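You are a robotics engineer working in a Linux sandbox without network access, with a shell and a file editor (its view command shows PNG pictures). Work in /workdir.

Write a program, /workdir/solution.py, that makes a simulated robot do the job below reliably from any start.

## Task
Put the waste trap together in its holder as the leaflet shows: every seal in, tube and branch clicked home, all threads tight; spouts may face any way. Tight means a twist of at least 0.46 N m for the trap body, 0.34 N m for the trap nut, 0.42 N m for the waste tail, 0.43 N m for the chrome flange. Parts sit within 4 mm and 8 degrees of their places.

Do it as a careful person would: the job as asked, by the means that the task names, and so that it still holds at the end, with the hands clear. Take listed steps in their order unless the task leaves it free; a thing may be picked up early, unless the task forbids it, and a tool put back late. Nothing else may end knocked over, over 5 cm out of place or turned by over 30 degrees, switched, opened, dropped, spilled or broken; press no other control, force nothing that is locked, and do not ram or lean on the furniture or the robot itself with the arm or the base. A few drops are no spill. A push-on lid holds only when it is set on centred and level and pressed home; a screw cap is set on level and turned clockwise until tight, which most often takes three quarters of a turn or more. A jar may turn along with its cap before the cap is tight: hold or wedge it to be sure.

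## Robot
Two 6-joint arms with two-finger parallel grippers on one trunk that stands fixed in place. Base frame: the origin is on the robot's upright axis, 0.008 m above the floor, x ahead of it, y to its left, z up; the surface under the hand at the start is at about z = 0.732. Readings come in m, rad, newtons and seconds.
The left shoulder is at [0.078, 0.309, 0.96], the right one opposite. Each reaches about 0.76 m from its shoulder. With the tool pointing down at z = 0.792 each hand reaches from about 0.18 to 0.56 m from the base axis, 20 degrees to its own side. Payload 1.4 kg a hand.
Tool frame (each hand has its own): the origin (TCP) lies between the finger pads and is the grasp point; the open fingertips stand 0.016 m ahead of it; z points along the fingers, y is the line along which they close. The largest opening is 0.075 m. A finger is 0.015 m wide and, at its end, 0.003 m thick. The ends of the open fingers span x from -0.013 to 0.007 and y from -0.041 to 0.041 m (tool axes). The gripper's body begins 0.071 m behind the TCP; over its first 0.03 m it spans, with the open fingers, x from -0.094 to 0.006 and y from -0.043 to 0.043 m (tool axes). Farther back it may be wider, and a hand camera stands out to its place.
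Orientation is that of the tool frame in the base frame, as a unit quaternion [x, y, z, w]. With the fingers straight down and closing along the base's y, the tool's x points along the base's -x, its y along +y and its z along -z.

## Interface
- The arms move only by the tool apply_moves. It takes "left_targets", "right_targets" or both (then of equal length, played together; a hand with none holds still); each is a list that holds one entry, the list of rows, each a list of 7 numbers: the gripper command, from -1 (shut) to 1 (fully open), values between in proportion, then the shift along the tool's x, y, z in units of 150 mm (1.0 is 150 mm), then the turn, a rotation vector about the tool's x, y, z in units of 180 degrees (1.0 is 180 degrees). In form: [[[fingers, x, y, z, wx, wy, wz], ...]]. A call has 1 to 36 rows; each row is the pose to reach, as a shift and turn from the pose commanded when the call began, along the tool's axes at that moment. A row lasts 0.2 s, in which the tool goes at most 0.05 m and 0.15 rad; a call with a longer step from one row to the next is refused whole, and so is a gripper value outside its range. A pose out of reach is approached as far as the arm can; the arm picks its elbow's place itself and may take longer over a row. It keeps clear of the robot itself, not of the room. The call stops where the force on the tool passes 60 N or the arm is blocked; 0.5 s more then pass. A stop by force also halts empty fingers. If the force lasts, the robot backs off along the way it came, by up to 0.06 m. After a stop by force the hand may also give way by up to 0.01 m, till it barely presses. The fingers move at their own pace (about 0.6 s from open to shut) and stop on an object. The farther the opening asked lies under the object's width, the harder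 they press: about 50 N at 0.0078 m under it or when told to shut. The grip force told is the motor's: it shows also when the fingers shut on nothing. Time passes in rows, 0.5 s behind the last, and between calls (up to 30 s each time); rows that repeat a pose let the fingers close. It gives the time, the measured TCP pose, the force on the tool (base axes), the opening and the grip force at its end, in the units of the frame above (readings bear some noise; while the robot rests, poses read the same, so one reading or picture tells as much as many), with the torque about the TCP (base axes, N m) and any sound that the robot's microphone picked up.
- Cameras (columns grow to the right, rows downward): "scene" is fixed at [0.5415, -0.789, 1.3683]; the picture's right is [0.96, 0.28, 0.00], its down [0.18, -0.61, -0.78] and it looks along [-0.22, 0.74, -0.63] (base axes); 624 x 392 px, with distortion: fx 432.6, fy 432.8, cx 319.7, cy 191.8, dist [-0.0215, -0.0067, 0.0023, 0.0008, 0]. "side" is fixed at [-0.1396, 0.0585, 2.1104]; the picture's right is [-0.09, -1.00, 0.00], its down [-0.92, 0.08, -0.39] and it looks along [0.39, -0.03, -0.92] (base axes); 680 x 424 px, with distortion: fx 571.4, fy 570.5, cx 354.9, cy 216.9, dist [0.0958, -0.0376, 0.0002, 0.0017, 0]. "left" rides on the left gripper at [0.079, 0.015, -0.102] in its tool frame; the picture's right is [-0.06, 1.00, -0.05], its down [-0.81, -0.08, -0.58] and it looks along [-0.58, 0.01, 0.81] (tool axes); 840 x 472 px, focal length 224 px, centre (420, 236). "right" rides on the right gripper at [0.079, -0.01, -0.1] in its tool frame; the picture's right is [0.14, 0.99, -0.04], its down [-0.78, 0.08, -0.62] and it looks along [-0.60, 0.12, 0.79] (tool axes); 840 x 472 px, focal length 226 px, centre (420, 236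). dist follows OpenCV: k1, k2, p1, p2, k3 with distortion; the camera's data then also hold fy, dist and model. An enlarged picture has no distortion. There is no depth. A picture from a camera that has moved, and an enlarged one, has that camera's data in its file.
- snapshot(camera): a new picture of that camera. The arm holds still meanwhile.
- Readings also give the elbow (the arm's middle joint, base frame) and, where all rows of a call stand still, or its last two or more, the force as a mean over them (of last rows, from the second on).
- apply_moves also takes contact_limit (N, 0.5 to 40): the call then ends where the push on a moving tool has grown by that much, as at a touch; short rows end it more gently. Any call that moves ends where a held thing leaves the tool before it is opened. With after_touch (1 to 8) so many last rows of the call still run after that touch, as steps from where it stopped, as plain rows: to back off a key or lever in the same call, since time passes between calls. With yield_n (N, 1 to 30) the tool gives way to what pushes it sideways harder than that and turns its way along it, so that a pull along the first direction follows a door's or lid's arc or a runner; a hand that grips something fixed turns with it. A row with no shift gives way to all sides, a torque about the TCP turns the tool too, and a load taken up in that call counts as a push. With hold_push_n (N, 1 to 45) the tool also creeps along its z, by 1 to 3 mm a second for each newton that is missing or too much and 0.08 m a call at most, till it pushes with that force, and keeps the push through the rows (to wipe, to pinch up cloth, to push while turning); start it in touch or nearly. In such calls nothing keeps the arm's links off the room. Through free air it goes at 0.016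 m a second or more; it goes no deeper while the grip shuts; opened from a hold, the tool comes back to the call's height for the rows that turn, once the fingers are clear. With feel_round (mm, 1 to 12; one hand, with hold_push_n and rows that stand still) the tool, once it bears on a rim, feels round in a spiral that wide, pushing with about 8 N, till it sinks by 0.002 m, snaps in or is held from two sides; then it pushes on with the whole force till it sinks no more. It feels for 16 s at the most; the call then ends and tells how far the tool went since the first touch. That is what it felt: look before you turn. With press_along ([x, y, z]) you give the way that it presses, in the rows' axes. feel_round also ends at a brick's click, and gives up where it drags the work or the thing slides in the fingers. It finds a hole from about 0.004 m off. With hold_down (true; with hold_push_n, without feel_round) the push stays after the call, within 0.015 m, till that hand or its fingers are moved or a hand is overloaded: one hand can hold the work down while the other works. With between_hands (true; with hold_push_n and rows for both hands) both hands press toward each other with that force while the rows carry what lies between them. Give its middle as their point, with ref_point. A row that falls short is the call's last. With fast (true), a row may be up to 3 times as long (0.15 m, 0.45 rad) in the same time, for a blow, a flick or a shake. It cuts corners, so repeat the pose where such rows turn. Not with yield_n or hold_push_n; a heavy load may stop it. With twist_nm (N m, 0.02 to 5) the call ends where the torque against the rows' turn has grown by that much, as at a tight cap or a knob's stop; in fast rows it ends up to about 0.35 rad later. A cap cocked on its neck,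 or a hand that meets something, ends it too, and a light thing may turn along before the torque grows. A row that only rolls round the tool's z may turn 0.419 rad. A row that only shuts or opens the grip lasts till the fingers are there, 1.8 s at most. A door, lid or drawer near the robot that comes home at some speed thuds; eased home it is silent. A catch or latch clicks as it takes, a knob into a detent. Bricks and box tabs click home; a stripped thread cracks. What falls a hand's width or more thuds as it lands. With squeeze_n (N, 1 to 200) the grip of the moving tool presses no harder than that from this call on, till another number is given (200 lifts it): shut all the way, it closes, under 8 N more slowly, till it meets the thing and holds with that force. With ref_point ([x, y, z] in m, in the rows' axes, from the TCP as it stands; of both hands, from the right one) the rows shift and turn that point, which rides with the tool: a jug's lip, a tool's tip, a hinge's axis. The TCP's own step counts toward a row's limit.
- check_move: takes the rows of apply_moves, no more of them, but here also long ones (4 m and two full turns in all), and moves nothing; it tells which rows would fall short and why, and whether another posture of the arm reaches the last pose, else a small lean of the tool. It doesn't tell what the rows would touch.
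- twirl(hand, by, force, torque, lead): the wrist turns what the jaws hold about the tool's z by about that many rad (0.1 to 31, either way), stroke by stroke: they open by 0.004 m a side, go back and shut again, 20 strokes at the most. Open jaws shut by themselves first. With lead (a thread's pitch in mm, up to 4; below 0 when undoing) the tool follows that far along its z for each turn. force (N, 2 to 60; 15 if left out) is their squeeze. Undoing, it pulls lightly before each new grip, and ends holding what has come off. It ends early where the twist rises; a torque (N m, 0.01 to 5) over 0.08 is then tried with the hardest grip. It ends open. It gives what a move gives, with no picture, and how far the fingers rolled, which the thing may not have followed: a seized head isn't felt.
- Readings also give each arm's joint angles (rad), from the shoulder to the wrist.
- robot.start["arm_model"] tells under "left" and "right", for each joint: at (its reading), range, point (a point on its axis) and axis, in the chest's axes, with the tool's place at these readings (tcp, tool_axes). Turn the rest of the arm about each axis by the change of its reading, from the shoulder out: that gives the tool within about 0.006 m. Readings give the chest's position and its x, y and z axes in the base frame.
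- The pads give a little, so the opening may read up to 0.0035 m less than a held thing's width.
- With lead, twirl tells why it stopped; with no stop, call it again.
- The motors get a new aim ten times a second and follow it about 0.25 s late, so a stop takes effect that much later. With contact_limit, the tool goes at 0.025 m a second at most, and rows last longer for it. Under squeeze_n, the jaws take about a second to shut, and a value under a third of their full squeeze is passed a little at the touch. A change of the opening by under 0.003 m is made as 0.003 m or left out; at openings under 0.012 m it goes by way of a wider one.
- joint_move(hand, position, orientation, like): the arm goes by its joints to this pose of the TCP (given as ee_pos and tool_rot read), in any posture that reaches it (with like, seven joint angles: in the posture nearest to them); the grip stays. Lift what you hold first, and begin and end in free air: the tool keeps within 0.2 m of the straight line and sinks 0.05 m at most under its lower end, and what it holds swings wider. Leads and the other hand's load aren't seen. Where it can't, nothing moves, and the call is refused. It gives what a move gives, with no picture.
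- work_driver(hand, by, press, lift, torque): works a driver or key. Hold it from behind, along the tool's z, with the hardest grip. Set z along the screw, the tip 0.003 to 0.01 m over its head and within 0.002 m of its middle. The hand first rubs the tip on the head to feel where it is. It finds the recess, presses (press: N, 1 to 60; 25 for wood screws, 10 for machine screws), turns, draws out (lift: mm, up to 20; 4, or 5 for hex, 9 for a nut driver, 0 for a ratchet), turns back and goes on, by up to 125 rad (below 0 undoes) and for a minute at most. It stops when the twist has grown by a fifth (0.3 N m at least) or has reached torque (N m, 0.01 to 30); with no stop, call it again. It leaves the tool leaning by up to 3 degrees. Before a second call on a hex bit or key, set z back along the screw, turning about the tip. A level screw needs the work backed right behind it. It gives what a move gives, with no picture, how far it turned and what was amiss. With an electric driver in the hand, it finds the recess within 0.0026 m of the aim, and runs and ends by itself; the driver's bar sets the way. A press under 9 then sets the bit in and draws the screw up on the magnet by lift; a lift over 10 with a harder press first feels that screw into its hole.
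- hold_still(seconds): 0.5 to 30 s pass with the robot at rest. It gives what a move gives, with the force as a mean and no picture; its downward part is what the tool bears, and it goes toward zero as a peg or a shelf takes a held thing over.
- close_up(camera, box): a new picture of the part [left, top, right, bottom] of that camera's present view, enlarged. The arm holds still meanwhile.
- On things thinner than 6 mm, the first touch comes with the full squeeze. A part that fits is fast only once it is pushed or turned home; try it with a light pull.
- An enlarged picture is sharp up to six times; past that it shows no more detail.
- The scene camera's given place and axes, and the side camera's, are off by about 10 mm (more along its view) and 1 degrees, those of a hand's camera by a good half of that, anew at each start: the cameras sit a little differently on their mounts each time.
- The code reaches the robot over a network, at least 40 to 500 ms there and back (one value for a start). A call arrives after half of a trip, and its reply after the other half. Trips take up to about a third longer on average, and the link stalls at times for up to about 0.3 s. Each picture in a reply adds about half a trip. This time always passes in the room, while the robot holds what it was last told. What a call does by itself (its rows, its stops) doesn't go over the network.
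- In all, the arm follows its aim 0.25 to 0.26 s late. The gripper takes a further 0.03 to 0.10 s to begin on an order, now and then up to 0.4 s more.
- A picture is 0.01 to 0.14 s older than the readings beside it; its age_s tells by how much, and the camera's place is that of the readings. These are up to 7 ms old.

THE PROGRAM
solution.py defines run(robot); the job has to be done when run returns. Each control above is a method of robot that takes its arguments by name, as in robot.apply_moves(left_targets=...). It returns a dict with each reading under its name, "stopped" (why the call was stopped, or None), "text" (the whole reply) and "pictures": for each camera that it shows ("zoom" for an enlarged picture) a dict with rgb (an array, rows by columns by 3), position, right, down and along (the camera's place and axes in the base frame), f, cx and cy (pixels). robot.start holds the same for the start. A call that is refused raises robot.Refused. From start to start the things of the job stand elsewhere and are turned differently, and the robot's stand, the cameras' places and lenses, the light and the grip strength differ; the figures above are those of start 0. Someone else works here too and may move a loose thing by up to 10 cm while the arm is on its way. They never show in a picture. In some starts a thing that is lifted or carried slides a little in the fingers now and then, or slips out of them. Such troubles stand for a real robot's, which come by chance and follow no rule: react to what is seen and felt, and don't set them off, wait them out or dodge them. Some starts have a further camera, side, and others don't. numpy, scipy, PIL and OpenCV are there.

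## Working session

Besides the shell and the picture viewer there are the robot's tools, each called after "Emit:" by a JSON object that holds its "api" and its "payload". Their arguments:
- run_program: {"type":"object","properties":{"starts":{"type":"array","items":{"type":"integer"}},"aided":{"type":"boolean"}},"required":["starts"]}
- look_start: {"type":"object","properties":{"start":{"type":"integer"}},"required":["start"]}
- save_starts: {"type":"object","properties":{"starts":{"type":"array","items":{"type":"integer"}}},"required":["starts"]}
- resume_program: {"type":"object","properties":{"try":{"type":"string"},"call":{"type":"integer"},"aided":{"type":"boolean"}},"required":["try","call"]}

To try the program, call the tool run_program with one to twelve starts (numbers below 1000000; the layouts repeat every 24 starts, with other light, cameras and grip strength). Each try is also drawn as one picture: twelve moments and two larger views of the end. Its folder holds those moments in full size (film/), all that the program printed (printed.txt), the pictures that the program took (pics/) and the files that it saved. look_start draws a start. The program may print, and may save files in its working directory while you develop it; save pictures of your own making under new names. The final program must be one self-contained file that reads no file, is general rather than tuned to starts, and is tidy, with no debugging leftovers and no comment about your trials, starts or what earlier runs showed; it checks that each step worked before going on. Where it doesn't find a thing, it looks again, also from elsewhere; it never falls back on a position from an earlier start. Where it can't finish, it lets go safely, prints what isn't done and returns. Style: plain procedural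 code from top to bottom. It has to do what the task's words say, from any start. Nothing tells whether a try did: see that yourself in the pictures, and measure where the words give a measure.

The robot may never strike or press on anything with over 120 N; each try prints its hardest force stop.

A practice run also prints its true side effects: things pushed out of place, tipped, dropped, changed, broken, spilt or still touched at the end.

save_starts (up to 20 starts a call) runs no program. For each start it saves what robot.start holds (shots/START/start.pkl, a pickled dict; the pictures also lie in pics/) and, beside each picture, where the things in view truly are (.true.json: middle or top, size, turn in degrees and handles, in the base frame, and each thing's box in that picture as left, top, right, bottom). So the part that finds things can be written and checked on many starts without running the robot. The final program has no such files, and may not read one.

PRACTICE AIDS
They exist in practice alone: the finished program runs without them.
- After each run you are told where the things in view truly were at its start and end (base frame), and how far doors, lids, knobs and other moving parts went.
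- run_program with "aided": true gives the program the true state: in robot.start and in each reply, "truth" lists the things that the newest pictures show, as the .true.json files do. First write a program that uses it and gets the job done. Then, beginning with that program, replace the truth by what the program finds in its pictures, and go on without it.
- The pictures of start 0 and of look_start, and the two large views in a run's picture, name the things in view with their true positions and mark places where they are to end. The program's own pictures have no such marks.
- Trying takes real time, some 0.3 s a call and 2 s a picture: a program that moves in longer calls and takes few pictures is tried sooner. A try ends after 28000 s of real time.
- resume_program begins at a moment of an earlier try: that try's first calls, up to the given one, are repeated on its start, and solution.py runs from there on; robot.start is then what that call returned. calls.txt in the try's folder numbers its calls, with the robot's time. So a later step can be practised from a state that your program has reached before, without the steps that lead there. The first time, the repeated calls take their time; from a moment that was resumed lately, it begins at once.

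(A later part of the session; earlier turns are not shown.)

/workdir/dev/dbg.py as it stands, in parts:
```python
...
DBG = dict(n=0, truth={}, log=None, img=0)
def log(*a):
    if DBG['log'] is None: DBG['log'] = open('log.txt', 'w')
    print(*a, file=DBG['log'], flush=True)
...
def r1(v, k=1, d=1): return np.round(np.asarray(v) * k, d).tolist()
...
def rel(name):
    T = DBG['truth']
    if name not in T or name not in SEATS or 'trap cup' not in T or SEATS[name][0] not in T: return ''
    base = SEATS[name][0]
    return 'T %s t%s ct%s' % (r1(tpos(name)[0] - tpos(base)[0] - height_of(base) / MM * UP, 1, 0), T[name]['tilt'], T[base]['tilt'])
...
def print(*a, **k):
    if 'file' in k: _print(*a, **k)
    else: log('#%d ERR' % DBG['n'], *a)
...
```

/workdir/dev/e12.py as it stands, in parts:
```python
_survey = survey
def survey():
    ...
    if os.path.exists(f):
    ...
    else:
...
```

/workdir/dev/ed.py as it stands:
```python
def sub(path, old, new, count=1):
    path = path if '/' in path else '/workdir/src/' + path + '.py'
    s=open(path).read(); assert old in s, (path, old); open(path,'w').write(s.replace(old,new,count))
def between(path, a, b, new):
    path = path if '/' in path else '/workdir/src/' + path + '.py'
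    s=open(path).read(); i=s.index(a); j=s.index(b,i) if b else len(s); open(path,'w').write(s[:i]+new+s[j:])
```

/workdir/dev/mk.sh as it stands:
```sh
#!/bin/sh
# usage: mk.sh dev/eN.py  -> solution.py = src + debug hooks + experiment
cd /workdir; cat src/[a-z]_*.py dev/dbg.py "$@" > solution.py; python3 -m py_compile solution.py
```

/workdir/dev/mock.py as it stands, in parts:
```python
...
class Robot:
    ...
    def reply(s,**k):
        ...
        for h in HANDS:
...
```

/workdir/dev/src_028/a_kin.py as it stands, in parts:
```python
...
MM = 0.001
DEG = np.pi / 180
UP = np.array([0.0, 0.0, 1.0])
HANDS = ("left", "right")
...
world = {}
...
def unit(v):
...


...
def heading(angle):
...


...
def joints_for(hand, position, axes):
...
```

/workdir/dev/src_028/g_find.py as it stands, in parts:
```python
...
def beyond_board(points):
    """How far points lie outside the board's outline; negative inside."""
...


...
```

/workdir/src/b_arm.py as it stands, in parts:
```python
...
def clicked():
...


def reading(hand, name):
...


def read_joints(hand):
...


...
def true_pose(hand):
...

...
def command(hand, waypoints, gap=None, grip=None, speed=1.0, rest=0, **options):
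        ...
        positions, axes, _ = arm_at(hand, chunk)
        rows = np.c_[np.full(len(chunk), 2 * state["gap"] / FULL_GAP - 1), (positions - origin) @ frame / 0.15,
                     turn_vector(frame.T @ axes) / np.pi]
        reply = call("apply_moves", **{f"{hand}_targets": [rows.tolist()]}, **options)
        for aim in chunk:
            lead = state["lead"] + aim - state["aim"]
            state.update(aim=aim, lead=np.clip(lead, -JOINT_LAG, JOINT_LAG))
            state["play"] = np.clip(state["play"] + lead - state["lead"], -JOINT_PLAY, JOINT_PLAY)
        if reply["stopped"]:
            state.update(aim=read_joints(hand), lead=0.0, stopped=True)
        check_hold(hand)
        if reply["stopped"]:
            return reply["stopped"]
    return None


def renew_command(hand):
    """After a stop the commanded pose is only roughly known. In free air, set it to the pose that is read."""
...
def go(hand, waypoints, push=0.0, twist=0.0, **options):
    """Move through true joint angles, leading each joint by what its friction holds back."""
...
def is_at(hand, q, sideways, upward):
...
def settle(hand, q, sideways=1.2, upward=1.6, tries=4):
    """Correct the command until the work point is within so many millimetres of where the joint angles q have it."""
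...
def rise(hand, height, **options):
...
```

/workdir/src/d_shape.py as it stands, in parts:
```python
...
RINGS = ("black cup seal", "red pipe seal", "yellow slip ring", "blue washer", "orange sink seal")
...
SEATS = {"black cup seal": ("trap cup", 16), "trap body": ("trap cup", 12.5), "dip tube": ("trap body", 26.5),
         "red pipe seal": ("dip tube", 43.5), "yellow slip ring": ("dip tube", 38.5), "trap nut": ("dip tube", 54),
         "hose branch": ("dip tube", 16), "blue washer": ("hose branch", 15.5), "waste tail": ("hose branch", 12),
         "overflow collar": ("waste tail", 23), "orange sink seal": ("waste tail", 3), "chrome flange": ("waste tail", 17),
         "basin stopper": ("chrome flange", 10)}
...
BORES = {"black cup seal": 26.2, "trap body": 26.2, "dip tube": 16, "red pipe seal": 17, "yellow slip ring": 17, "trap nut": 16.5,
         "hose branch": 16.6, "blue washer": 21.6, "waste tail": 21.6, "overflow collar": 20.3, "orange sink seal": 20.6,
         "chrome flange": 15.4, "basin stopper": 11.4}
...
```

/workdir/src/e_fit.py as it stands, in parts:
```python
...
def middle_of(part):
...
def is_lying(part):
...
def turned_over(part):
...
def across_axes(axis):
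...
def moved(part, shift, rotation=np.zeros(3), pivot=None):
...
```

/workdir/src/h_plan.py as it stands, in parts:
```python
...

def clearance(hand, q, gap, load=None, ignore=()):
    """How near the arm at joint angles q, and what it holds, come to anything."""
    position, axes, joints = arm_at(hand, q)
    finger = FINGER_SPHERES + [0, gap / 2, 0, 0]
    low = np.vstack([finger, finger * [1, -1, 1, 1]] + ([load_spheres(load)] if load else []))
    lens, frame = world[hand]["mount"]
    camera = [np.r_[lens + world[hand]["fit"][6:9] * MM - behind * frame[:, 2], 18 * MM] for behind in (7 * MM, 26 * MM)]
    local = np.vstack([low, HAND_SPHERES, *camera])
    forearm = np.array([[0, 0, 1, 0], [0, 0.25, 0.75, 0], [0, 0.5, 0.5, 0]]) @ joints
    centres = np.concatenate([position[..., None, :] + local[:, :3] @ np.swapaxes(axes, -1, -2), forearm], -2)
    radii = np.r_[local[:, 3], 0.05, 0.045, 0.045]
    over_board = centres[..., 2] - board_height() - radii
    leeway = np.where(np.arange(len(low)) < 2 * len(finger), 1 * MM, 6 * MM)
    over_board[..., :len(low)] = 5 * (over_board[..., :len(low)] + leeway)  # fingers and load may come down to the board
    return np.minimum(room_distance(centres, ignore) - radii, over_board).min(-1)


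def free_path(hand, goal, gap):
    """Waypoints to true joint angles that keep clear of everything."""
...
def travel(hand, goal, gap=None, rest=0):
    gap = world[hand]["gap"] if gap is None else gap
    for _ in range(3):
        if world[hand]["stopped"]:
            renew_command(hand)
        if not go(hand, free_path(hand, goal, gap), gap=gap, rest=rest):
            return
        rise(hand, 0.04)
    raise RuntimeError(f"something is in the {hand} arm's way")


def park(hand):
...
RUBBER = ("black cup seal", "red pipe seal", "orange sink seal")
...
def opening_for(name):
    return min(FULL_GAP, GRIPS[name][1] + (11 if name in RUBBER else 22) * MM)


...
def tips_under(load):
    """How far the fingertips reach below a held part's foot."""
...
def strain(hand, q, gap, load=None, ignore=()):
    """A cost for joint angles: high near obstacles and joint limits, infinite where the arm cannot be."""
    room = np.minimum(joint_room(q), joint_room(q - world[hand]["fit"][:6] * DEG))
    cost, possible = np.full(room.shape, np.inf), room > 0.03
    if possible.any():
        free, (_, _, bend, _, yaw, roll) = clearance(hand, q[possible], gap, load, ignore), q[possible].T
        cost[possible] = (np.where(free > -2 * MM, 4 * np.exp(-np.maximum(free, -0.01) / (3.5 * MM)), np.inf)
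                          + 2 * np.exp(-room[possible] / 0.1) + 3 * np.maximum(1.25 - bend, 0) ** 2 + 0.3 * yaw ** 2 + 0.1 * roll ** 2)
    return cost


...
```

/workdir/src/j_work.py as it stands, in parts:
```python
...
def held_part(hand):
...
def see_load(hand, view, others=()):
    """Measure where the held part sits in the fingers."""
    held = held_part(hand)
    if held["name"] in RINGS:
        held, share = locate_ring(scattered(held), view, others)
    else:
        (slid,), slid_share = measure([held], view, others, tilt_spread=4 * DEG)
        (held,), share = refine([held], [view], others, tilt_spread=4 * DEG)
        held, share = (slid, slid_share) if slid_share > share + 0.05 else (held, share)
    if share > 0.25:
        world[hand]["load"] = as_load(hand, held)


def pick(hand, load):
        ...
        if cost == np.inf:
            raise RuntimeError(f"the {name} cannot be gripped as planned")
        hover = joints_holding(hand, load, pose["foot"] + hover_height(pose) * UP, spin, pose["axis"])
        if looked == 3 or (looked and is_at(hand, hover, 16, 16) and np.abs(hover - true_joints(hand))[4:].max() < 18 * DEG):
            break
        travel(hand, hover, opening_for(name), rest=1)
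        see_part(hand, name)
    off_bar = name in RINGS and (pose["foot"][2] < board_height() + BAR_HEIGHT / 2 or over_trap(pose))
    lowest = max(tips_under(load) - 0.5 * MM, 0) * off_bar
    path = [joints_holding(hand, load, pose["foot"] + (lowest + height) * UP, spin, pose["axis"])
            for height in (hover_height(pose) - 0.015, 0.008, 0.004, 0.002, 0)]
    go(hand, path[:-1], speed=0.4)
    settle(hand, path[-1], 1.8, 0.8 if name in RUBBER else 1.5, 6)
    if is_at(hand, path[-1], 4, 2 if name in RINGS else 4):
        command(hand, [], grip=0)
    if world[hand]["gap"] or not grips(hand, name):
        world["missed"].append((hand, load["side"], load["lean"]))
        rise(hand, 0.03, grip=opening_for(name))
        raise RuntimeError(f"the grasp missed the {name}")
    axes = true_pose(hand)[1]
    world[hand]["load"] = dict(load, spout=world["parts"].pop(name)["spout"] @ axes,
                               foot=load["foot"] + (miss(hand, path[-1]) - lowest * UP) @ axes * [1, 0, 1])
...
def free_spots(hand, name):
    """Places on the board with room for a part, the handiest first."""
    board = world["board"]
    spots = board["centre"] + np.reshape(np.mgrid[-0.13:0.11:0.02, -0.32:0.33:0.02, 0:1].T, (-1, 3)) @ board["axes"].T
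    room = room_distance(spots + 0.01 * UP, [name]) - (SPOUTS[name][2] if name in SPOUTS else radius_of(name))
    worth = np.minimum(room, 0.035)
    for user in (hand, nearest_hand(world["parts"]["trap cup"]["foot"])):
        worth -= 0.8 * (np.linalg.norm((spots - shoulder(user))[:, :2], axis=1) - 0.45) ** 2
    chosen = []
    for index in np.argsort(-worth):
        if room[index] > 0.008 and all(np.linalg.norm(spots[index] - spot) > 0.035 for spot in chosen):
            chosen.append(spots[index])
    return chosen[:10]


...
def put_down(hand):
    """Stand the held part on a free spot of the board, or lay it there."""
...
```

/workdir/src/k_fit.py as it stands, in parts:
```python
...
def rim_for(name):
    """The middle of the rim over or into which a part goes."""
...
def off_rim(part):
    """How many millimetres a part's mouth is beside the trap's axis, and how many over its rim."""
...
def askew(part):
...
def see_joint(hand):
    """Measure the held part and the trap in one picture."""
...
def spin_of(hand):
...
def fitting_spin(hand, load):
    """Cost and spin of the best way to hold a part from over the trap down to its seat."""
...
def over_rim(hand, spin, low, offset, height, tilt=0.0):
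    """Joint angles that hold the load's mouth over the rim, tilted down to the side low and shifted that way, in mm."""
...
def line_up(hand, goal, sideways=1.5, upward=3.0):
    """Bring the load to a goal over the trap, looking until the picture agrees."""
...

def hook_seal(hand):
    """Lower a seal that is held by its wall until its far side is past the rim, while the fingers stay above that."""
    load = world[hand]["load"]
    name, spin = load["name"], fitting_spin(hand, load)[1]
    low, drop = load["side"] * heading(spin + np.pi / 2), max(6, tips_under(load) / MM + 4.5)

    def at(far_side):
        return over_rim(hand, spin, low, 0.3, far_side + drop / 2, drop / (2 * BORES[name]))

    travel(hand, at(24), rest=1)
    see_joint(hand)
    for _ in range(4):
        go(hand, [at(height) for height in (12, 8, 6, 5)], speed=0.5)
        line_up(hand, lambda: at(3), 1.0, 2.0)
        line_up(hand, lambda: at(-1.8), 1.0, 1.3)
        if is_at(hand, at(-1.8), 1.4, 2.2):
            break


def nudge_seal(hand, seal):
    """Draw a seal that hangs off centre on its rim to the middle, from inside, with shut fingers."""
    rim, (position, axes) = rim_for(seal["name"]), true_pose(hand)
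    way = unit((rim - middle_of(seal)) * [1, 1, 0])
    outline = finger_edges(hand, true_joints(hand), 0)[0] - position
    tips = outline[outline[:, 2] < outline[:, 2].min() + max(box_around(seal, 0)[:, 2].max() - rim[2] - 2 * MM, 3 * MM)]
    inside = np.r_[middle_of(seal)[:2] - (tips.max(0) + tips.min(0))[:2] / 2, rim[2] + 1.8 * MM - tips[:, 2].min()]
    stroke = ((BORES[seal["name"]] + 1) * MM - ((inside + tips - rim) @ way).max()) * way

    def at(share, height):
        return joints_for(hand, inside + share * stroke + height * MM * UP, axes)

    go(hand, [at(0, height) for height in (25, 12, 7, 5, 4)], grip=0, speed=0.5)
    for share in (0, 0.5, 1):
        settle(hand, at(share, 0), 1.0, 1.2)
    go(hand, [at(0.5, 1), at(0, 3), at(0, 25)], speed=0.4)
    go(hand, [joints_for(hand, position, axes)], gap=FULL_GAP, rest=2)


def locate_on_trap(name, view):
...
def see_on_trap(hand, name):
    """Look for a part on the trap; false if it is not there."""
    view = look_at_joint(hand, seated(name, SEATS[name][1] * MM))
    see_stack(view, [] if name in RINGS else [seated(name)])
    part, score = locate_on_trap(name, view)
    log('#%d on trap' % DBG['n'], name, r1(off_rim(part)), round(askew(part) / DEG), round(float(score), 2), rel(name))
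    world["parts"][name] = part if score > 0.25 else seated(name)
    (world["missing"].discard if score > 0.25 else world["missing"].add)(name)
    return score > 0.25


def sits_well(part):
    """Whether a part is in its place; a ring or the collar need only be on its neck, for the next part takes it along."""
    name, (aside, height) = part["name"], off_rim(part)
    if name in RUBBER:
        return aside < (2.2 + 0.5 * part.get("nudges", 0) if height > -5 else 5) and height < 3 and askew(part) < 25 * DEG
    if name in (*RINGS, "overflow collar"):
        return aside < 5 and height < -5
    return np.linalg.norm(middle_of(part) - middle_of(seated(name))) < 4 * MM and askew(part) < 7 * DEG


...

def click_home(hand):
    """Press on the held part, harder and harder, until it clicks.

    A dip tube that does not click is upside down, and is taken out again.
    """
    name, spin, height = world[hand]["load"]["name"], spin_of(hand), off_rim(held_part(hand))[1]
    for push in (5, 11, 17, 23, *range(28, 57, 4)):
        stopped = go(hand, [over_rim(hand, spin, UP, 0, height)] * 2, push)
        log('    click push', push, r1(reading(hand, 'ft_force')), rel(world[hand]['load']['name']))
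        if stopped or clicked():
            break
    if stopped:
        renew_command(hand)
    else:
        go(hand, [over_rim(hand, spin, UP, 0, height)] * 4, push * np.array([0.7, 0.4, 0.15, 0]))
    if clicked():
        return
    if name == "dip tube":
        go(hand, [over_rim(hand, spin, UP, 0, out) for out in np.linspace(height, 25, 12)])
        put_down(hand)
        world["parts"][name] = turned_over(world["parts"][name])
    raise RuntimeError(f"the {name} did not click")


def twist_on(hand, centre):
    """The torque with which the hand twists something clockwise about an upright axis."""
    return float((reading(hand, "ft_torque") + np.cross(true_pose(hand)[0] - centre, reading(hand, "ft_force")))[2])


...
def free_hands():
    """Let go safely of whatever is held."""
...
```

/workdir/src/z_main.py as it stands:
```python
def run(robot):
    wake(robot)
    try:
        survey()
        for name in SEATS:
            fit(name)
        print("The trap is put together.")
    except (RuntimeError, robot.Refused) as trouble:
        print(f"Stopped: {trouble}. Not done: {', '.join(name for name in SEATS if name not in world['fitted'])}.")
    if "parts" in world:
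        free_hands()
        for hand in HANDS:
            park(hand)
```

```bash
cd /workdir && grep FINAL runs/033_start1[24]/log.txt | cut -c200-; cat > /tmp/e.py <<'EOF'
exec(open('/workdir/dev/ed.py').read())
# opening, lying grasp
sub('h_plan','''(11 if name in RUBBER else 22) * MM''','''(11 if name in RUBBER else 15 if name == "dip tube" else 22) * MM''')
sub('j_work','''    lowest = max(tips_under(load) - 0.5 * MM, 0) * off_bar
''','''    lowest = 2.5 * MM * (name not in RINGS) if is_lying(pose) else max(tips_under(load) - 0.5 * MM, 0) * off_bar
''')
sub('j_work','''is_at(hand, path[-1], 4, 2 if name in RINGS else 4)''','''is_at(hand, path[-1], 4, 2 if name in RINGS else 3.5)''')
# clearance
sub('h_plan','''def clearance(hand, q, gap, load=None, ignore=()):
    """How near the arm at joint angles q, and what it holds, come to anything."""''','''def clearance(hand, q, gap, load=None, ignore=(), landing=False):
    """How near the arm at joint angles q, and what it holds, come to anything.

    In a landing the fingers and their load may come right down to the board.
    """''')
sub('h_plan','''    leeway = np.where(np.arange(len(low)) < 2 * len(finger), 1 * MM, 6 * MM)
    over_board[..., :len(low)] = 5 * (over_board[..., :len(low)] + leeway)  # fingers and load may come down to the board
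''','''    if landing:
        leeway = np.where(np.arange(len(low)) < 2 * len(finger), 1 * MM, 6 * MM)
        over_board[..., :len(low)] = 5 * (over_board[..., :len(low)] + leeway)
''')
sub('h_plan','''clearance(hand, q[possible], gap, load, ignore), q''','''clearance(hand, q[possible], gap, load, ignore, landing=True), q''')
sub('h_plan','''        if not go(hand, free_path(hand, goal, gap), gap=gap, rest=rest):
            return
        rise(hand, 0.04)
''','''        if go(hand, free_path(hand, goal, gap), gap=gap, rest=rest):
            rise(hand, 0.04)
        elif np.abs(world[hand]["aim"] - read_joints(hand)).max() < 4 * DEG:
            return
        world[hand]["stopped"] = True
''')
sub('b_arm','''        if reply["stopped"]:
            state.update(aim=read_joints(hand), lead=0.0, stopped=True)
''','''        for each in HANDS if reply["stopped"] else ():
            world[each].update(aim=read_joints(each), lead=0.0, stopped=True)
''')
sub('j_work','''    worth = np.minimum(room, 0.035)
''','''    worth = np.minimum(room, 0.035) - 0.5 * np.maximum(beyond_board(spots) + 0.09, 0)
''')
sub('j_work','''        held, share = (slid, slid_share) if slid_share > share + 0.05 else (held, share)
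''','''        held, share = (slid, slid_share) if slid_share > share + 0.05 else (held, share)
    if held["name"] == "basin stopper":  # the grip squashes it, so its size does not tell how far off it is
        sight = unit(middle_of(held) - view["place"])
        held = moved(held, ((middle_of(held_part(hand)) - middle_of(held)) @ sight) * sight)
''')
between('k_fit','def hook_seal','    outline = finger_edges','''def hook_seal(hand):
    """Hook a seal that is held by its wall over the far side of the rim, and draw it against the neck.

    The fingers stay above the rim; when they open, the seal drops round the neck.
    """
    load = world[hand]["load"]
    name, spin = load["name"], fitting_spin(hand, load)[1]
    low = load["side"] * heading(spin + np.pi / 2)
    near, far = max(tips_under(load) / MM, 1) + 2.5, -min(4, SEATS[name][1] - 0.5)

    def at(offset, height):
        return over_rim(hand, spin, low, offset, height + (near + far) / 2, (near - far) / (2 * BORES[name]))

    travel(hand, at(2.5, 26), rest=1)
    see_joint(hand)
    for _ in range(4):
        go(hand, [at(2.5, height) for height in (15, 11, 9, 8)], speed=0.5)
        line_up(hand, lambda: at(2.5, 7), 1.3, 2.5)
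        line_up(hand, lambda: at(2.5, 0), 1.5, 1.3)
        go(hand, [at(offset, 0) for offset in (1, -0.5, -2, -2)])
        see_joint(hand)
        if is_at(hand, at(-0.7, 0), 1.6, 2.2):
            break
        go(hand, [at(1, 0), at(1, 4)])


def overhang(seal):
    """How far a seal's inner edge is in from its place where it is still over the rim, and in which direction from the axis."""
    name, (first, second), angles = seal["name"], across_axes(seal["axis"]), np.arange(36)[:, None] * 10 * DEG
    edge = seal["foot"] - rim_for(name) + BORES[name] * MM * (np.cos(angles) * first + np.sin(angles) * second)
    inward = np.where(edge[:, 2] > -1 * MM, BORES[name] * MM - np.hypot(edge[:, 0], edge[:, 1]), -1)
    return inward.max(), unit(edge[inward.argmax()] * [1, 1, 0])


def nudge_seal(hand, seal):
    """Draw the side of a seal that hangs on the rim off it, from inside, with shut fingers."""
    rim, way, (position, axes) = rim_for(seal["name"]), overhang(seal)[1], true_pose(hand)
''')
sub('k_fit','''    inside = np.r_[middle_of(seal)[:2] - (tips.max(0) + tips.min(0))[:2] / 2, rim''','''    inside = np.r_[(middle_of(seal) + 0.018 * seal["axis"] - (tips.max(0) + tips.min(0)) / 2)[:2], rim''')
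sub('k_fit','''        return aside < (2.2 + 0.5 * part.get("nudges", 0) if height > -5 else 5) and height < 3 and askew(part) < 25 * DEG
''','''        return aside < 5 and height < 3 and askew(part) < 25 * DEG and overhang(part)[0] < (2.2 + 0.4 * part.get("nudges", 0)) * MM
''')
between('k_fit','def click_home','def twist_on','''def press_home(hand, hardest):
    """Press on the held part, harder and harder, until it clicks or the push is that hard."""
    q = over_rim(hand, spin_of(hand), UP, 0, off_rim(held_part(hand))[1])
    for push in np.linspace(0, hardest, 1 + hardest // 5)[1:]:
        stopped = go(hand, [q] * 2, push)
        log('    click push', push, r1(reading(hand, 'ft_force')), rel(world[hand]['load']['name']))
        if stopped or clicked():
            break
    if stopped:
        renew_command(hand)
    else:
        go(hand, [q] * 4, push * np.array([0.7, 0.4, 0.15, 0]))


def click_home(hand):
    """Press the held part until it clicks. A dip tube that does not is upside down, and is taken out again."""
    name, spin, height = world[hand]["load"]["name"], spin_of(hand), off_rim(held_part(hand))[1]
    press_home(hand, 56)
    if clicked():
        return
    if name == "dip tube":
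        go(hand, [over_rim(hand, spin, UP, 0, out) for out in np.linspace(height, 25, 12)])
        put_down(hand)
        world["parts"][name] = turned_over(world["parts"][name])
    raise RuntimeError(f"the {name} did not click")


''')
sub('k_fit','''        click_home(hand)
    felt_home''','''        click_home(hand)
    if name == "basin stopper":
        press_home(hand, 20)
    felt_home''')
sub('z_main','''    if "parts" in world:
        free_hands()
        for hand in HANDS:
            park(hand)''','''    if "parts" in world:
        try:
            free_hands()
            for hand in HANDS:
                park(hand)
        except (RuntimeError, robot.Refused) as trouble:
            print(f"The hands are not clear: {trouble}.")''')
sub('k_fit','''round(float(score), 2), rel(name))''','''round(float(score), 2), 'oh %.1f' % (overhang(part)[0] / MM), rel(name))''')
EOF
python3 /tmp/e.py && python3 dev/mock.py 4 8 2>&1 | cut -c1-600
```

```text
[-1.0, 1.0, -38.0] t0 ct0', 'nut': 'T [0.0, 0.0, -54.0] t0 ct0', 'branch': 'T [-1.0, 0.0, -16.0] t0 ct0', 'blue': 'T [-0.0, -0.0, -16.0] t0 ct0', 'tail': 'T [1.0, -0.0, -12.0] t0 ct0', 'collar': 'T [1.0, -0.0, -24.0] t0 ct0', 'orange': 'T [0.0, 0.0, -4.0] t0 ct0', 'flange': 'T [0.0, 0.0, -18.0] t0 ct0', 'stopper': 'T [0.0, 0.0, -7.0] t6 ct0'}
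[0.0, 0.0, -38.0] t0 ct0', 'nut': 'T [0.0, 0.0, -54.0] t0 ct0', 'branch': 'T [0.0, -1.0, -16.0] t0 ct0', 'blue': 'T [-0.0, 1.0, -16.0] t0 ct0', 'tail': 'T [-0.0, 1.0, -12.0] t0 ct0', 'collar': 'T [-1.0, -0.0, -24.0] t0 ct0', 'orange': 'T [0.0, 0.0, -4.0] t0 ct0', 'flange': 'T [0.0, 0.0, -18.0] t0 ct0', 'stopper': 'T [0.0, 0.0, -8.0] t1 ct0'}
4 total 692 275 86 ['black 19s 11c 7p cpu0', 'trap 93s 28c 5p cpu1', 'dip 89s 46c 15p cpu5', 'red 18s 10c 7p cpu0', 'yellow 22s 15c 6p cpu0', 'trap 107s 34c 6p cpu1', 'hose 20s 11c 5p cpu0', 'blue 25s 13c 6p cpu0', 'waste 106s 31c 5p cpu1', 'overflow 28s 14c 6p cpu0', 'orange 24s 11c 7p cpu0', 'chrome 108s 34c 5p cpu1', 'basin 27s 16c 6p cpu0']
8 total 701 286 89 ['black 19s 11c 7p cpu0', 'trap 97s 28c 5p cpu1', 'dip 88s 48c 15p cpu6', 'red 18s 10c 7p cpu0', 'yellow 22s 15c 6p cpu0', 'trap 105s 32c 6p cpu1', 'hose 19s 11c 5p cpu0', 'blue 22s 11c 6p cpu0', 'waste 111s 35c 5p cpu1', 'overflow 28s 14c 6p cpu0', 'orange 18s 10c 7p cpu0', 'chrome 121s 44c 8p cpu1', 'basin 27s 16c 6p cpu0']
```

```bash
cd /workdir && cat > /tmp/e.py <<'EOF'
exec(open('/workdir/dev/ed.py').read())
sub('d_shape','''("waste tail", 23), "orange sink seal": ("waste tail", 3), "chrome flange": ("waste tail", 17)''','''("waste tail", 23.7), "orange sink seal": ("waste tail", 3.7), "chrome flange": ("waste tail", 17.5)''')
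EOF
python3 /tmp/e.py; cat > dev/e15.py <<'EOF'
START = int(os.getcwd().split('start')[-1]) if 'start' in os.getcwd() else -1
_hook_seal = hook_seal
def hook_seal(hand):
    _hook_seal(hand); load = world[hand]['load']; n = load['name']
    off = {0: (4, 0), 1: (7, 0), 13: (3, 3), 15: (10, 0)}.get(START)
    if off and n not in DBG:
        DBG[n] = 1; rise(hand, 0.006); p, A = true_pose(hand); d = (A[:, 1] * load['side'] * off[0] + np.cross(A[:, 1], UP) * off[1]) * MM * [1, 1, 0]
        settle(hand, joints_for(hand, p + d, A)); settle(hand, joints_for(hand, p + d - 0.005 * UP, A)); log('TEST off-centre')
def screw_home(hand): raise KeyError('enough')
EOF
sh dev/mk.sh dev/e12.py dev/e15.py
```

```text
(no output)
```

Emit:
{"api": "run_program", "payload": {"starts": [0,1,13,15,2,12,16,17], "aided": true}}

```text
start 0: the program ran to its end; ended at 84 s after 71 calls; force stops 0; side effects: st body is still touched; picture: runs/035_start0/film.png
truly, at the start (base frame, m): black cup seal middle [0.354, 0.116, 0.753], turned -95.0 degrees; red pipe seal middle [0.469, 0.196, 0.753], turned -106.0 degrees; yellow slip ring middle [0.292, -0.231, 0.753], turned -83.0 degrees; blue washer middle [0.368, -0.338, 0.753], turned 91.0 degrees; overflow collar middle [0.471, -0.38, 0.753], turned -71.0 degrees; orange sink seal middle [0.379, 0.215, 0.754], turned -108.0 degrees; basin stopper middle [0.462, 0.126, 0.757], turned 157.0 degrees; trap body middle [0.453, -0.124, 0.775], turned -47.0 degrees; dip tube middle [0.563, 0.231, 0.759], turned -1.0 degrees; trap nut middle [0.309, -0.168, 0.755], turned -14.0 degrees; hose branch middle [0.526, 0.086, 0.771], turned -9.0 degrees; waste tail middle [0.463, 0.345, 0.764], turned -130.0 degrees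; chrome flange middle [0.352, -0.079, 0.757], turned 10.0 degrees; trap cup middle [0.459, -0.029, 0.769], turned -101.0 degrees; green work board middle [0.417, -0.021, 0.745], turned -101.0 degrees; numbered head middle [0.643, 0.528, 0.841], turned -101.0 degrees
truly, at the end (base frame, m): black cup seal middle [0.459, -0.03, 0.789], turned -131.0 degrees; red pipe seal middle [0.469, 0.196, 0.753], turned -106.0 degrees; yellow slip ring middle [0.292, -0.231, 0.753], turned -83.0 degrees; blue washer middle [0.368, -0.338, 0.753], turned 91.0 degrees; overflow collar middle [0.471, -0.38, 0.753], turned -71.0 degrees; orange sink seal middle [0.379, 0.215, 0.754], turned -108.0 degrees; basin stopper middle [0.462, 0.126, 0.757], turned 157.0 degrees; trap body middle [0.47, -0.034, 0.824], turned -25.0 degrees; dip tube middle [0.564, 0.232, 0.759], turned 51.0 degrees; trap nut middle [0.309, -0.168, 0.755], turned -14.0 degrees; hose branch middle [0.526, 0.086, 0.771], turned -9.0 degrees; waste tail middle [0.463, 0.345, 0.764], turned -130.0 degrees; chrome flange middle [0.352, -0.079, 0.757], turned 10.0 degrees; trap cup middle [0.459, -0.03, 0.769], turned -101.0 degrees; green work board middle [0.417, -0.021, 0.745], turned -101.0 degrees; leaflet middle [0.711, -0.079, 0.865], turned -100.0 degrees
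CRASH

start 1: the program ran to its end; ended at 108 s after 98 calls; force stops 0; side effects: st body is still touched; picture: runs/035_start1/film.png
truly, at the start (base frame, m): black cup seal middle [0.468, 0.067, 0.757], turned -88.0 degrees; red pipe seal middle [0.575, 0.152, 0.757], turned -90.0 degrees; yellow slip ring middle [0.414, -0.285, 0.757], turned 69.0 degrees; blue washer middle [0.5, -0.389, 0.757], turned 98.0 degrees; overflow collar middle [0.577, -0.43, 0.757], turned -177.0 degrees; orange sink seal middle [0.478, 0.164, 0.758], turned -114.0 degrees; basin stopper middle [0.664, 0.26, 0.761], turned -2.0 degrees; trap body middle [0.398, 0.0, 0.779], turned 30.0 degrees; dip tube middle [0.725, 0.091, 0.763], turned -132.0 degrees; trap nut middle [0.577, -0.224, 0.759], turned -39.0 degrees; hose branch middle [0.406, -0.149, 0.775], turned -70.0 degrees; waste tail middle [0.546, 0.283, 0.768], turned -39.0 degrees; chrome flange middle [0.342, -0.351, 0.761], turned -30.0 degrees; green work board middle [0.535, -0.071, 0.749], turned -98.0 degrees; trap cup middle [0.577, -0.078, 0.773], turned -98.0 degrees
truly, at the end (base frame, m): black cup seal middle [0.576, -0.078, 0.79], turned -145.0 degrees; red pipe seal middle [0.575, 0.152, 0.757], turned -90.0 degrees; yellow slip ring middle [0.414, -0.285, 0.757], turned 69.0 degrees; blue washer middle [0.5, -0.389, 0.757], turned 98.0 degrees; overflow collar middle [0.577, -0.43, 0.757], turned -177.0 degrees; orange sink seal middle [0.478, 0.164, 0.758], turned -114.0 degrees; basin stopper middle [0.664, 0.26, 0.761], turned -2.0 degrees; trap body middle [0.587, -0.076, 0.826], turned 9.0 degrees; dip tube middle [0.723, 0.088, 0.762], turned -123.0 degrees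; trap nut middle [0.577, -0.224, 0.759], turned -39.0 degrees; hose branch middle [0.406, -0.149, 0.775], turned -70.0 degrees; waste tail middle [0.546, 0.283, 0.768], turned -39.0 degrees; chrome flange middle [0.342, -0.351, 0.761], turned -30.0 degrees; trap cup middle [0.576, -0.078, 0.773], turned -99.0 degrees; green work board middle [0.535, -0.071, 0.749], turned -98.0 degrees; leaflet middle [0.832, -0.115, 0.869], turned -98.0 degrees
CRASH

start 13: the program ran to its end; ended at 100 s after 77 calls; force stops 0; side effects: st body is still touched; picture: runs/035_start13/film.png
truly, at the start (base frame, m): black cup seal middle [0.422, 0.082, 0.753], turned 104.0 degrees; red pipe seal middle [0.512, 0.192, 0.753], turned -93.0 degrees; yellow slip ring middle [0.445, -0.272, 0.753], turned 103.0 degrees; blue washer middle [0.546, -0.355, 0.753], turned 79.0 degrees; overflow collar middle [0.653, -0.339, 0.753], turned -20.0 degrees; orange sink seal middle [0.413, 0.183, 0.754], turned -92.0 degrees; basin stopper middle [0.551, 0.235, 0.756], turned 169.0 degrees; trap body middle [0.398, -0.023, 0.775], turned 122.0 degrees; dip tube middle [0.667, 0.091, 0.759], turned 180.0 degrees; trap nut middle [0.469, -0.168, 0.755], turned -145.0 degrees; hose branch middle [0.544, 0.071, 0.771], turned -95.0 degrees; waste tail middle [0.481, 0.307, 0.764], turned 2.0 degrees; chrome flange middle [0.483, -0.334, 0.757], turned 123.0 degrees; numbered head middle [0.596, 0.554, 0.841], turned -86.0 degrees; tamper guard middle [0.596, 0.554, 0.84], turned -86.0 degrees; green work board middle [0.518, -0.034, 0.745], turned -86.0 degrees
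truly, at the end (base frame, m): black cup seal middle [0.561, -0.031, 0.787], turned 69.0 degrees; red pipe seal middle [0.512, 0.192, 0.753], turned -93.0 degrees; yellow slip ring middle [0.445, -0.272, 0.753], turned 103.0 degrees; blue washer middle [0.546, -0.355, 0.753], turned 79.0 degrees; overflow collar middle [0.653, -0.339, 0.753], turned -20.0 degrees; orange sink seal middle [0.413, 0.183, 0.754], turned -92.0 degrees; basin stopper middle [0.551, 0.235, 0.756], turned 169.0 degrees; trap body middle [0.56, -0.021, 0.822], turned 91.0 degrees; dip tube middle [0.658, 0.091, 0.759], turned -180.0 degrees; trap nut middle [0.469, -0.168, 0.755], turned -145.0 degrees; hose branch middle [0.544, 0.071, 0.771], turned -95.0 degrees; waste tail middle [0.481, 0.307, 0.764], turned 2.0 degrees; chrome flange middle [0.483, -0.334, 0.757], turned 123.0 degrees; trap cup middle [0.56, -0.031, 0.769], turned -86.0 degrees; green work board middle [0.518, -0.034, 0.745], turned -86.0 degrees; leaflet middle [0.818, -0.014, 0.865], turned -85.0 degrees
CRASH

start 15: the program ran to its end; ended at 534 s after 395 calls; force stops 0; side effects: st body is still touched; picture: runs/035_start15/film.png
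truly, at the start (base frame, m): black cup seal middle [0.383, 0.158, 0.753], turned 64.0 degrees; red pipe seal middle [0.357, -0.193, 0.753], turned -77.0 degrees; yellow slip ring middle [0.483, 0.253, 0.753], turned -115.0 degrees; blue washer middle [0.448, -0.291, 0.753], turned -100.0 degrees; overflow collar middle [0.564, -0.247, 0.753], turned 73.0 degrees; orange sink seal middle [0.394, 0.259, 0.754], turned -101.0 degrees; basin stopper middle [0.613, 0.323, 0.757], turned -100.0 degrees; trap body middle [0.46, -0.151, 0.775], turned 29.0 degrees; dip tube middle [0.634, 0.256, 0.759], turned 135.0 degrees; trap nut middle [0.409, -0.08, 0.755], turned 114.0 degrees; hose branch middle [0.36, 0.386, 0.771], turned 147.0 degrees; waste tail middle [0.54, 0.338, 0.764], turned -21.0 degrees; chrome flange middle [0.323, -0.019, 0.757], turned -91.0 degrees; green work board middle [0.462, 0.029, 0.745], turned -94.0 degrees; trap cup middle [0.504, 0.026, 0.769], turned -94.0 degrees; numbered head middle [0.617, 0.602, 0.841], turned -94.0 degrees
truly, at the end (base frame, m): black cup seal middle [0.504, 0.026, 0.787], turned 112.0 degrees; red pipe seal middle [0.357, -0.193, 0.753], turned -77.0 degrees; yellow slip ring middle [0.483, 0.253, 0.753], turned -115.0 degrees; blue washer middle [0.448, -0.291, 0.753], turned -100.0 degrees; overflow collar middle [0.565, -0.247, 0.753], turned 73.0 degrees; orange sink seal middle [0.394, 0.259, 0.754], turned -101.0 degrees; basin stopper middle [0.613, 0.323, 0.757], turned -100.0 degrees; trap body middle [0.511, 0.035, 0.822], turned 52.0 degrees; dip tube middle [0.632, 0.259, 0.759], turned 132.0 degrees; trap nut middle [0.409, -0.08, 0.755], turned 114.0 degrees; hose branch middle [0.36, 0.386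, 0.771], turned 147.0 degrees; waste tail middle [0.54, 0.338, 0.764], turned -21.0 degrees; chrome flange middle [0.323, -0.019, 0.757], turned -91.0 degrees; trap cup middle [0.505, 0.027, 0.769], turned -94.0 degrees; green work board middle [0.462, 0.029, 0.745], turned -94.0 degrees; leaflet middle [0.762, 0.009, 0.865], turned -93.0 degrees
CRASH

start 2: the program ran to its end; ended at 50 s after 44 calls; force stops 0; side effects: st body is still touched; picture: runs/035_start2/film.png
truly, at the start (base frame, m): black cup seal middle [0.288, 0.15, 0.752], turned -68.0 degrees; red pipe seal middle [0.369, -0.192, 0.754], turned -83.0 degrees; yellow slip ring middle [0.361, 0.271, 0.752], turned 104.0 degrees; blue washer middle [0.485, -0.26, 0.752], turned 115.0 degrees; overflow collar middle [0.554, 0.019, 0.752], turned 3.0 degrees; orange sink seal middle [0.271, 0.249, 0.753], turned -65.0 degrees; basin stopper middle [0.346, 0.323, 0.756], turned 172.0 degrees; trap body middle [0.444, -0.068, 0.775], turned 38.0 degrees; dip tube middle [0.421, 0.227, 0.758], turned -69.0 degrees; trap nut middle [0.486, -0.149, 0.754], turned 29.0 degrees; hose branch middle [0.483, 0.36, 0.77], turned -131.0 degrees; waste tail middle [0.36, 0.169, 0.763], turned -79.0 degrees; chrome flange middle [0.284, 0.056, 0.756], turned 3.0 degrees; trap cup middle [0.447, 0.058, 0.768], turned -77.0 degrees; green work board middle [0.405, 0.049, 0.745], turned -77.0 degrees; leaflet middle [0.696, 0.074, 0.864], turned -78.0 degrees
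truly, at the end (base frame, m): black cup seal middle [0.446, 0.058, 0.787], turned -34.0 degrees; red pipe seal middle [0.369, -0.192, 0.754], turned -83.0 degrees; yellow slip ring middle [0.361, 0.271, 0.752], turned 104.0 degrees; blue washer middle [0.485, -0.26, 0.752], turned 115.0 degrees; overflow collar middle [0.554, 0.019, 0.752], turned 3.0 degrees; orange sink seal middle [0.271, 0.248, 0.753], turned -65.0 degrees; basin stopper middle [0.346, 0.323, 0.756], turned 172.0 degrees; trap body middle [0.457, 0.062, 0.821], turned 26.0 degrees; dip tube middle [0.42, 0.236, 0.758], turned 95.0 degrees; trap nut middle [0.485, -0.149, 0.754], turned 29.0 degrees; hose branch middle [0.483, 0.359, 0.77], turned -131.0 degrees; waste tail middle [0.36, 0.169, 0.763], turned -79.0 degrees; chrome flange middle [0.284, 0.056, 0.756], turned 3.0 degrees; trap cup middle [0.446, 0.058, 0.768], turned -78.0 degrees; green work board middle [0.405, 0.049, 0.745], turned -77.0 degrees; leaflet middle [0.696, 0.074, 0.864], turned -78.0 degrees
CRASH

start 12: the program ran to its end; ended at 71 s after 63 calls; force stops 0; side effects: st body is still touched; picture: runs/035_start12/film.png
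truly, at the start (base frame, m): black cup seal middle [0.364, 0.243, 0.764], turned 78.0 degrees; red pipe seal middle [0.441, -0.104, 0.765], turned -56.0 degrees; yellow slip ring middle [0.44, 0.365, 0.764], turned 92.0 degrees; blue washer middle [0.553, -0.172, 0.764], turned 115.0 degrees; overflow collar middle [0.665, -0.139, 0.764], turned -71.0 degrees; orange sink seal middle [0.345, 0.343, 0.765], turned -78.0 degrees; basin stopper middle [0.571, 0.345, 0.767], turned 160.0 degrees; trap body middle [0.371, 0.113, 0.786], turned -32.0 degrees; dip tube middle [0.452, 0.515, 0.77], turned -134.0 degrees; trap nut middle [0.454, 0.016, 0.766], turned -29.0 degrees; hose branch middle [0.29, 0.388, 0.782], turned -153.0 degrees; waste tail middle [0.255, 0.481, 0.775], turned -117.0 degrees; chrome flange middle [0.419, -0.204, 0.768], turned 46.0 degrees; numbered head middle [0.469, 0.735, 0.852], turned -78.0 degrees; tamper guard middle [0.469, 0.735, 0.851], turned -78.0 degrees; scrap tray middle [0.465, 0.629, 0.754], turned -93.0 degrees
truly, at the end (base frame, m): black cup seal middle [0.52, 0.151, 0.798], turned 120.0 degrees; red pipe seal middle [0.441, -0.104, 0.765], turned -56.0 degrees; yellow slip ring middle [0.44, 0.365, 0.764], turned 92.0 degrees; blue washer middle [0.553, -0.172, 0.764], turned 115.0 degrees; overflow collar middle [0.665, -0.139, 0.764], turned -71.0 degrees; orange sink seal middle [0.345, 0.343, 0.765], turned -78.0 degrees; basin stopper middle [0.571, 0.345, 0.767], turned 160.0 degrees; trap body middle [0.531, 0.148, 0.832], turned -15.0 degrees; dip tube middle [0.449, 0.512, 0.769], turned -137.0 degrees; trap nut middle [0.454, 0.016, 0.766], turned -29.0 degrees; hose branch middle [0.29, 0.388, 0.782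], turned -153.0 degrees; waste tail middle [0.255, 0.481, 0.775], turned -117.0 degrees; chrome flange middle [0.419, -0.204, 0.768], turned 46.0 degrees; trap cup middle [0.519, 0.151, 0.78], turned -77.0 degrees; green work board middle [0.478, 0.142, 0.756], turned -78.0 degrees; leaflet middle [0.754, 0.218, 0.875], turned -77.0 degrees
CRASH

start 16: the program ran to its end; ended at 49 s after 42 calls; force stops 0; side effects: st body is still touched; picture: runs/035_start16/film.png
truly, at the start (base frame, m): black cup seal middle [0.325, 0.179, 0.76], turned 108.0 degrees; red pipe seal middle [0.42, 0.284, 0.761], turned -112.0 degrees; yellow slip ring middle [0.333, -0.175, 0.76], turned -72.0 degrees; blue washer middle [0.327, 0.282, 0.76], turned 95.0 degrees; overflow collar middle [0.548, -0.031, 0.76], turned -170.0 degrees; orange sink seal middle [0.427, -0.262, 0.761], turned 68.0 degrees; basin stopper middle [0.335, 0.116, 0.764], turned -57.0 degrees; trap body middle [0.439, -0.121, 0.783], turned -24.0 degrees; dip tube middle [0.354, 0.023, 0.766], turned -167.0 degrees; trap nut middle [0.316, -0.042, 0.762], turned 92.0 degrees; hose branch middle [0.398, 0.408, 0.778], turned -47.0 degrees; waste tail middle [0.326, 0.409, 0.771], turned 94.0 degrees; chrome flange middle [0.263, -0.273, 0.764], turned -171.0 degrees; trap cup middle [0.458, 0.058, 0.776], turned -89.0 degrees; green work board middle [0.416, 0.057, 0.753], turned -89.0 degrees; leaflet middle [0.71, 0.053, 0.872], turned -88.0 degrees
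truly, at the end (base frame, m): black cup seal middle [0.458, 0.058, 0.796], turned 161.0 degrees; red pipe seal middle [0.42, 0.284, 0.761], turned -112.0 degrees; yellow slip ring middle [0.333, -0.175, 0.76], turned -72.0 degrees; blue washer middle [0.327, 0.282, 0.76], turned 95.0 degrees; overflow collar middle [0.548, -0.031, 0.76], turned -170.0 degrees; orange sink seal middle [0.427, -0.262, 0.761], turned 68.0 degrees; basin stopper middle [0.335, 0.116, 0.764], turned -57.0 degrees; trap body middle [0.468, 0.058, 0.831], turned -4.0 degrees; dip tube middle [0.354, 0.023, 0.766], turned 17.0 degrees; trap nut middle [0.316, -0.042, 0.762], turned 92.0 degrees; hose branch middle [0.398, 0.408, 0.778], turned -47.0 degrees; waste tail middle [0.326, 0.409, 0.771], turned 94.0 degrees; chrome flange middle [0.263, -0.273, 0.764], turned -171.0 degrees; trap cup middle [0.458, 0.058, 0.776], turned -89.0 degrees; green work board middle [0.416, 0.057, 0.753], turned -89.0 degrees; leaflet middle [0.71, 0.053, 0.872], turned -88.0 degrees
CRASH

start 17: the program ran to its end; ended at 68 s after 42 calls; force stops 0; side effects: st body is still touched; picture: runs/035_start17/film.png
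truly, at the start (base frame, m): black cup seal middle [0.427, 0.115, 0.757], turned -83.0 degrees; red pipe seal middle [0.547, 0.188, 0.757], turned 79.0 degrees; yellow slip ring middle [0.341, -0.227, 0.757], turned -82.0 degrees; blue washer middle [0.41, -0.339, 0.757], turned 76.0 degrees; overflow collar middle [0.484, -0.344, 0.757], turned 33.0 degrees; orange sink seal middle [0.452, 0.213, 0.758], turned -104.0 degrees; basin stopper middle [0.648, 0.076, 0.761], turned -136.0 degrees; trap body middle [0.448, -0.239, 0.779], turned -77.0 degrees; dip tube middle [0.517, 0.104, 0.763], turned 108.0 degrees; trap nut middle [0.364, -0.136, 0.759], turned 15.0 degrees; hose branch middle [0.386, -0.018, 0.775], turned 112.0 degrees; waste tail middle [0.671, 0.287, 0.768], turned -89.0 degrees; chrome flange middle [0.257, -0.336, 0.761], turned 41.0 degrees; trap cup middle [0.523, -0.038, 0.773], turned -104.0 degrees; green work board middle [0.481, -0.027, 0.749], turned -104.0 degrees
truly, at the end (base frame, m): black cup seal middle [0.522, -0.038, 0.791], turned -122.0 degrees; red pipe seal middle [0.547, 0.188, 0.757], turned 79.0 degrees; yellow slip ring middle [0.341, -0.227, 0.757], turned -82.0 degrees; blue washer middle [0.41, -0.339, 0.757], turned 76.0 degrees; overflow collar middle [0.484, -0.344, 0.757], turned 33.0 degrees; orange sink seal middle [0.452, 0.213, 0.758], turned -104.0 degrees; basin stopper middle [0.648, 0.076, 0.761], turned -136.0 degrees; trap body middle [0.532, -0.042, 0.826], turned -27.0 degrees; dip tube middle [0.517, 0.102, 0.763], turned -88.0 degrees; trap nut middle [0.364, -0.136, 0.759], turned 15.0 degrees; hose branch middle [0.386, -0.018, 0.775], turned 112.0 degrees; waste tail middle [0.671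, 0.287, 0.768], turned -89.0 degrees; chrome flange middle [0.257, -0.336, 0.761], turned 41.0 degrees; trap cup middle [0.522, -0.037, 0.773], turned -104.0 degrees; green work board middle [0.481, -0.027, 0.749], turned -104.0 degrees; leaflet middle [0.768, -0.103, 0.869], turned -104.0 degrees
CRASH
```

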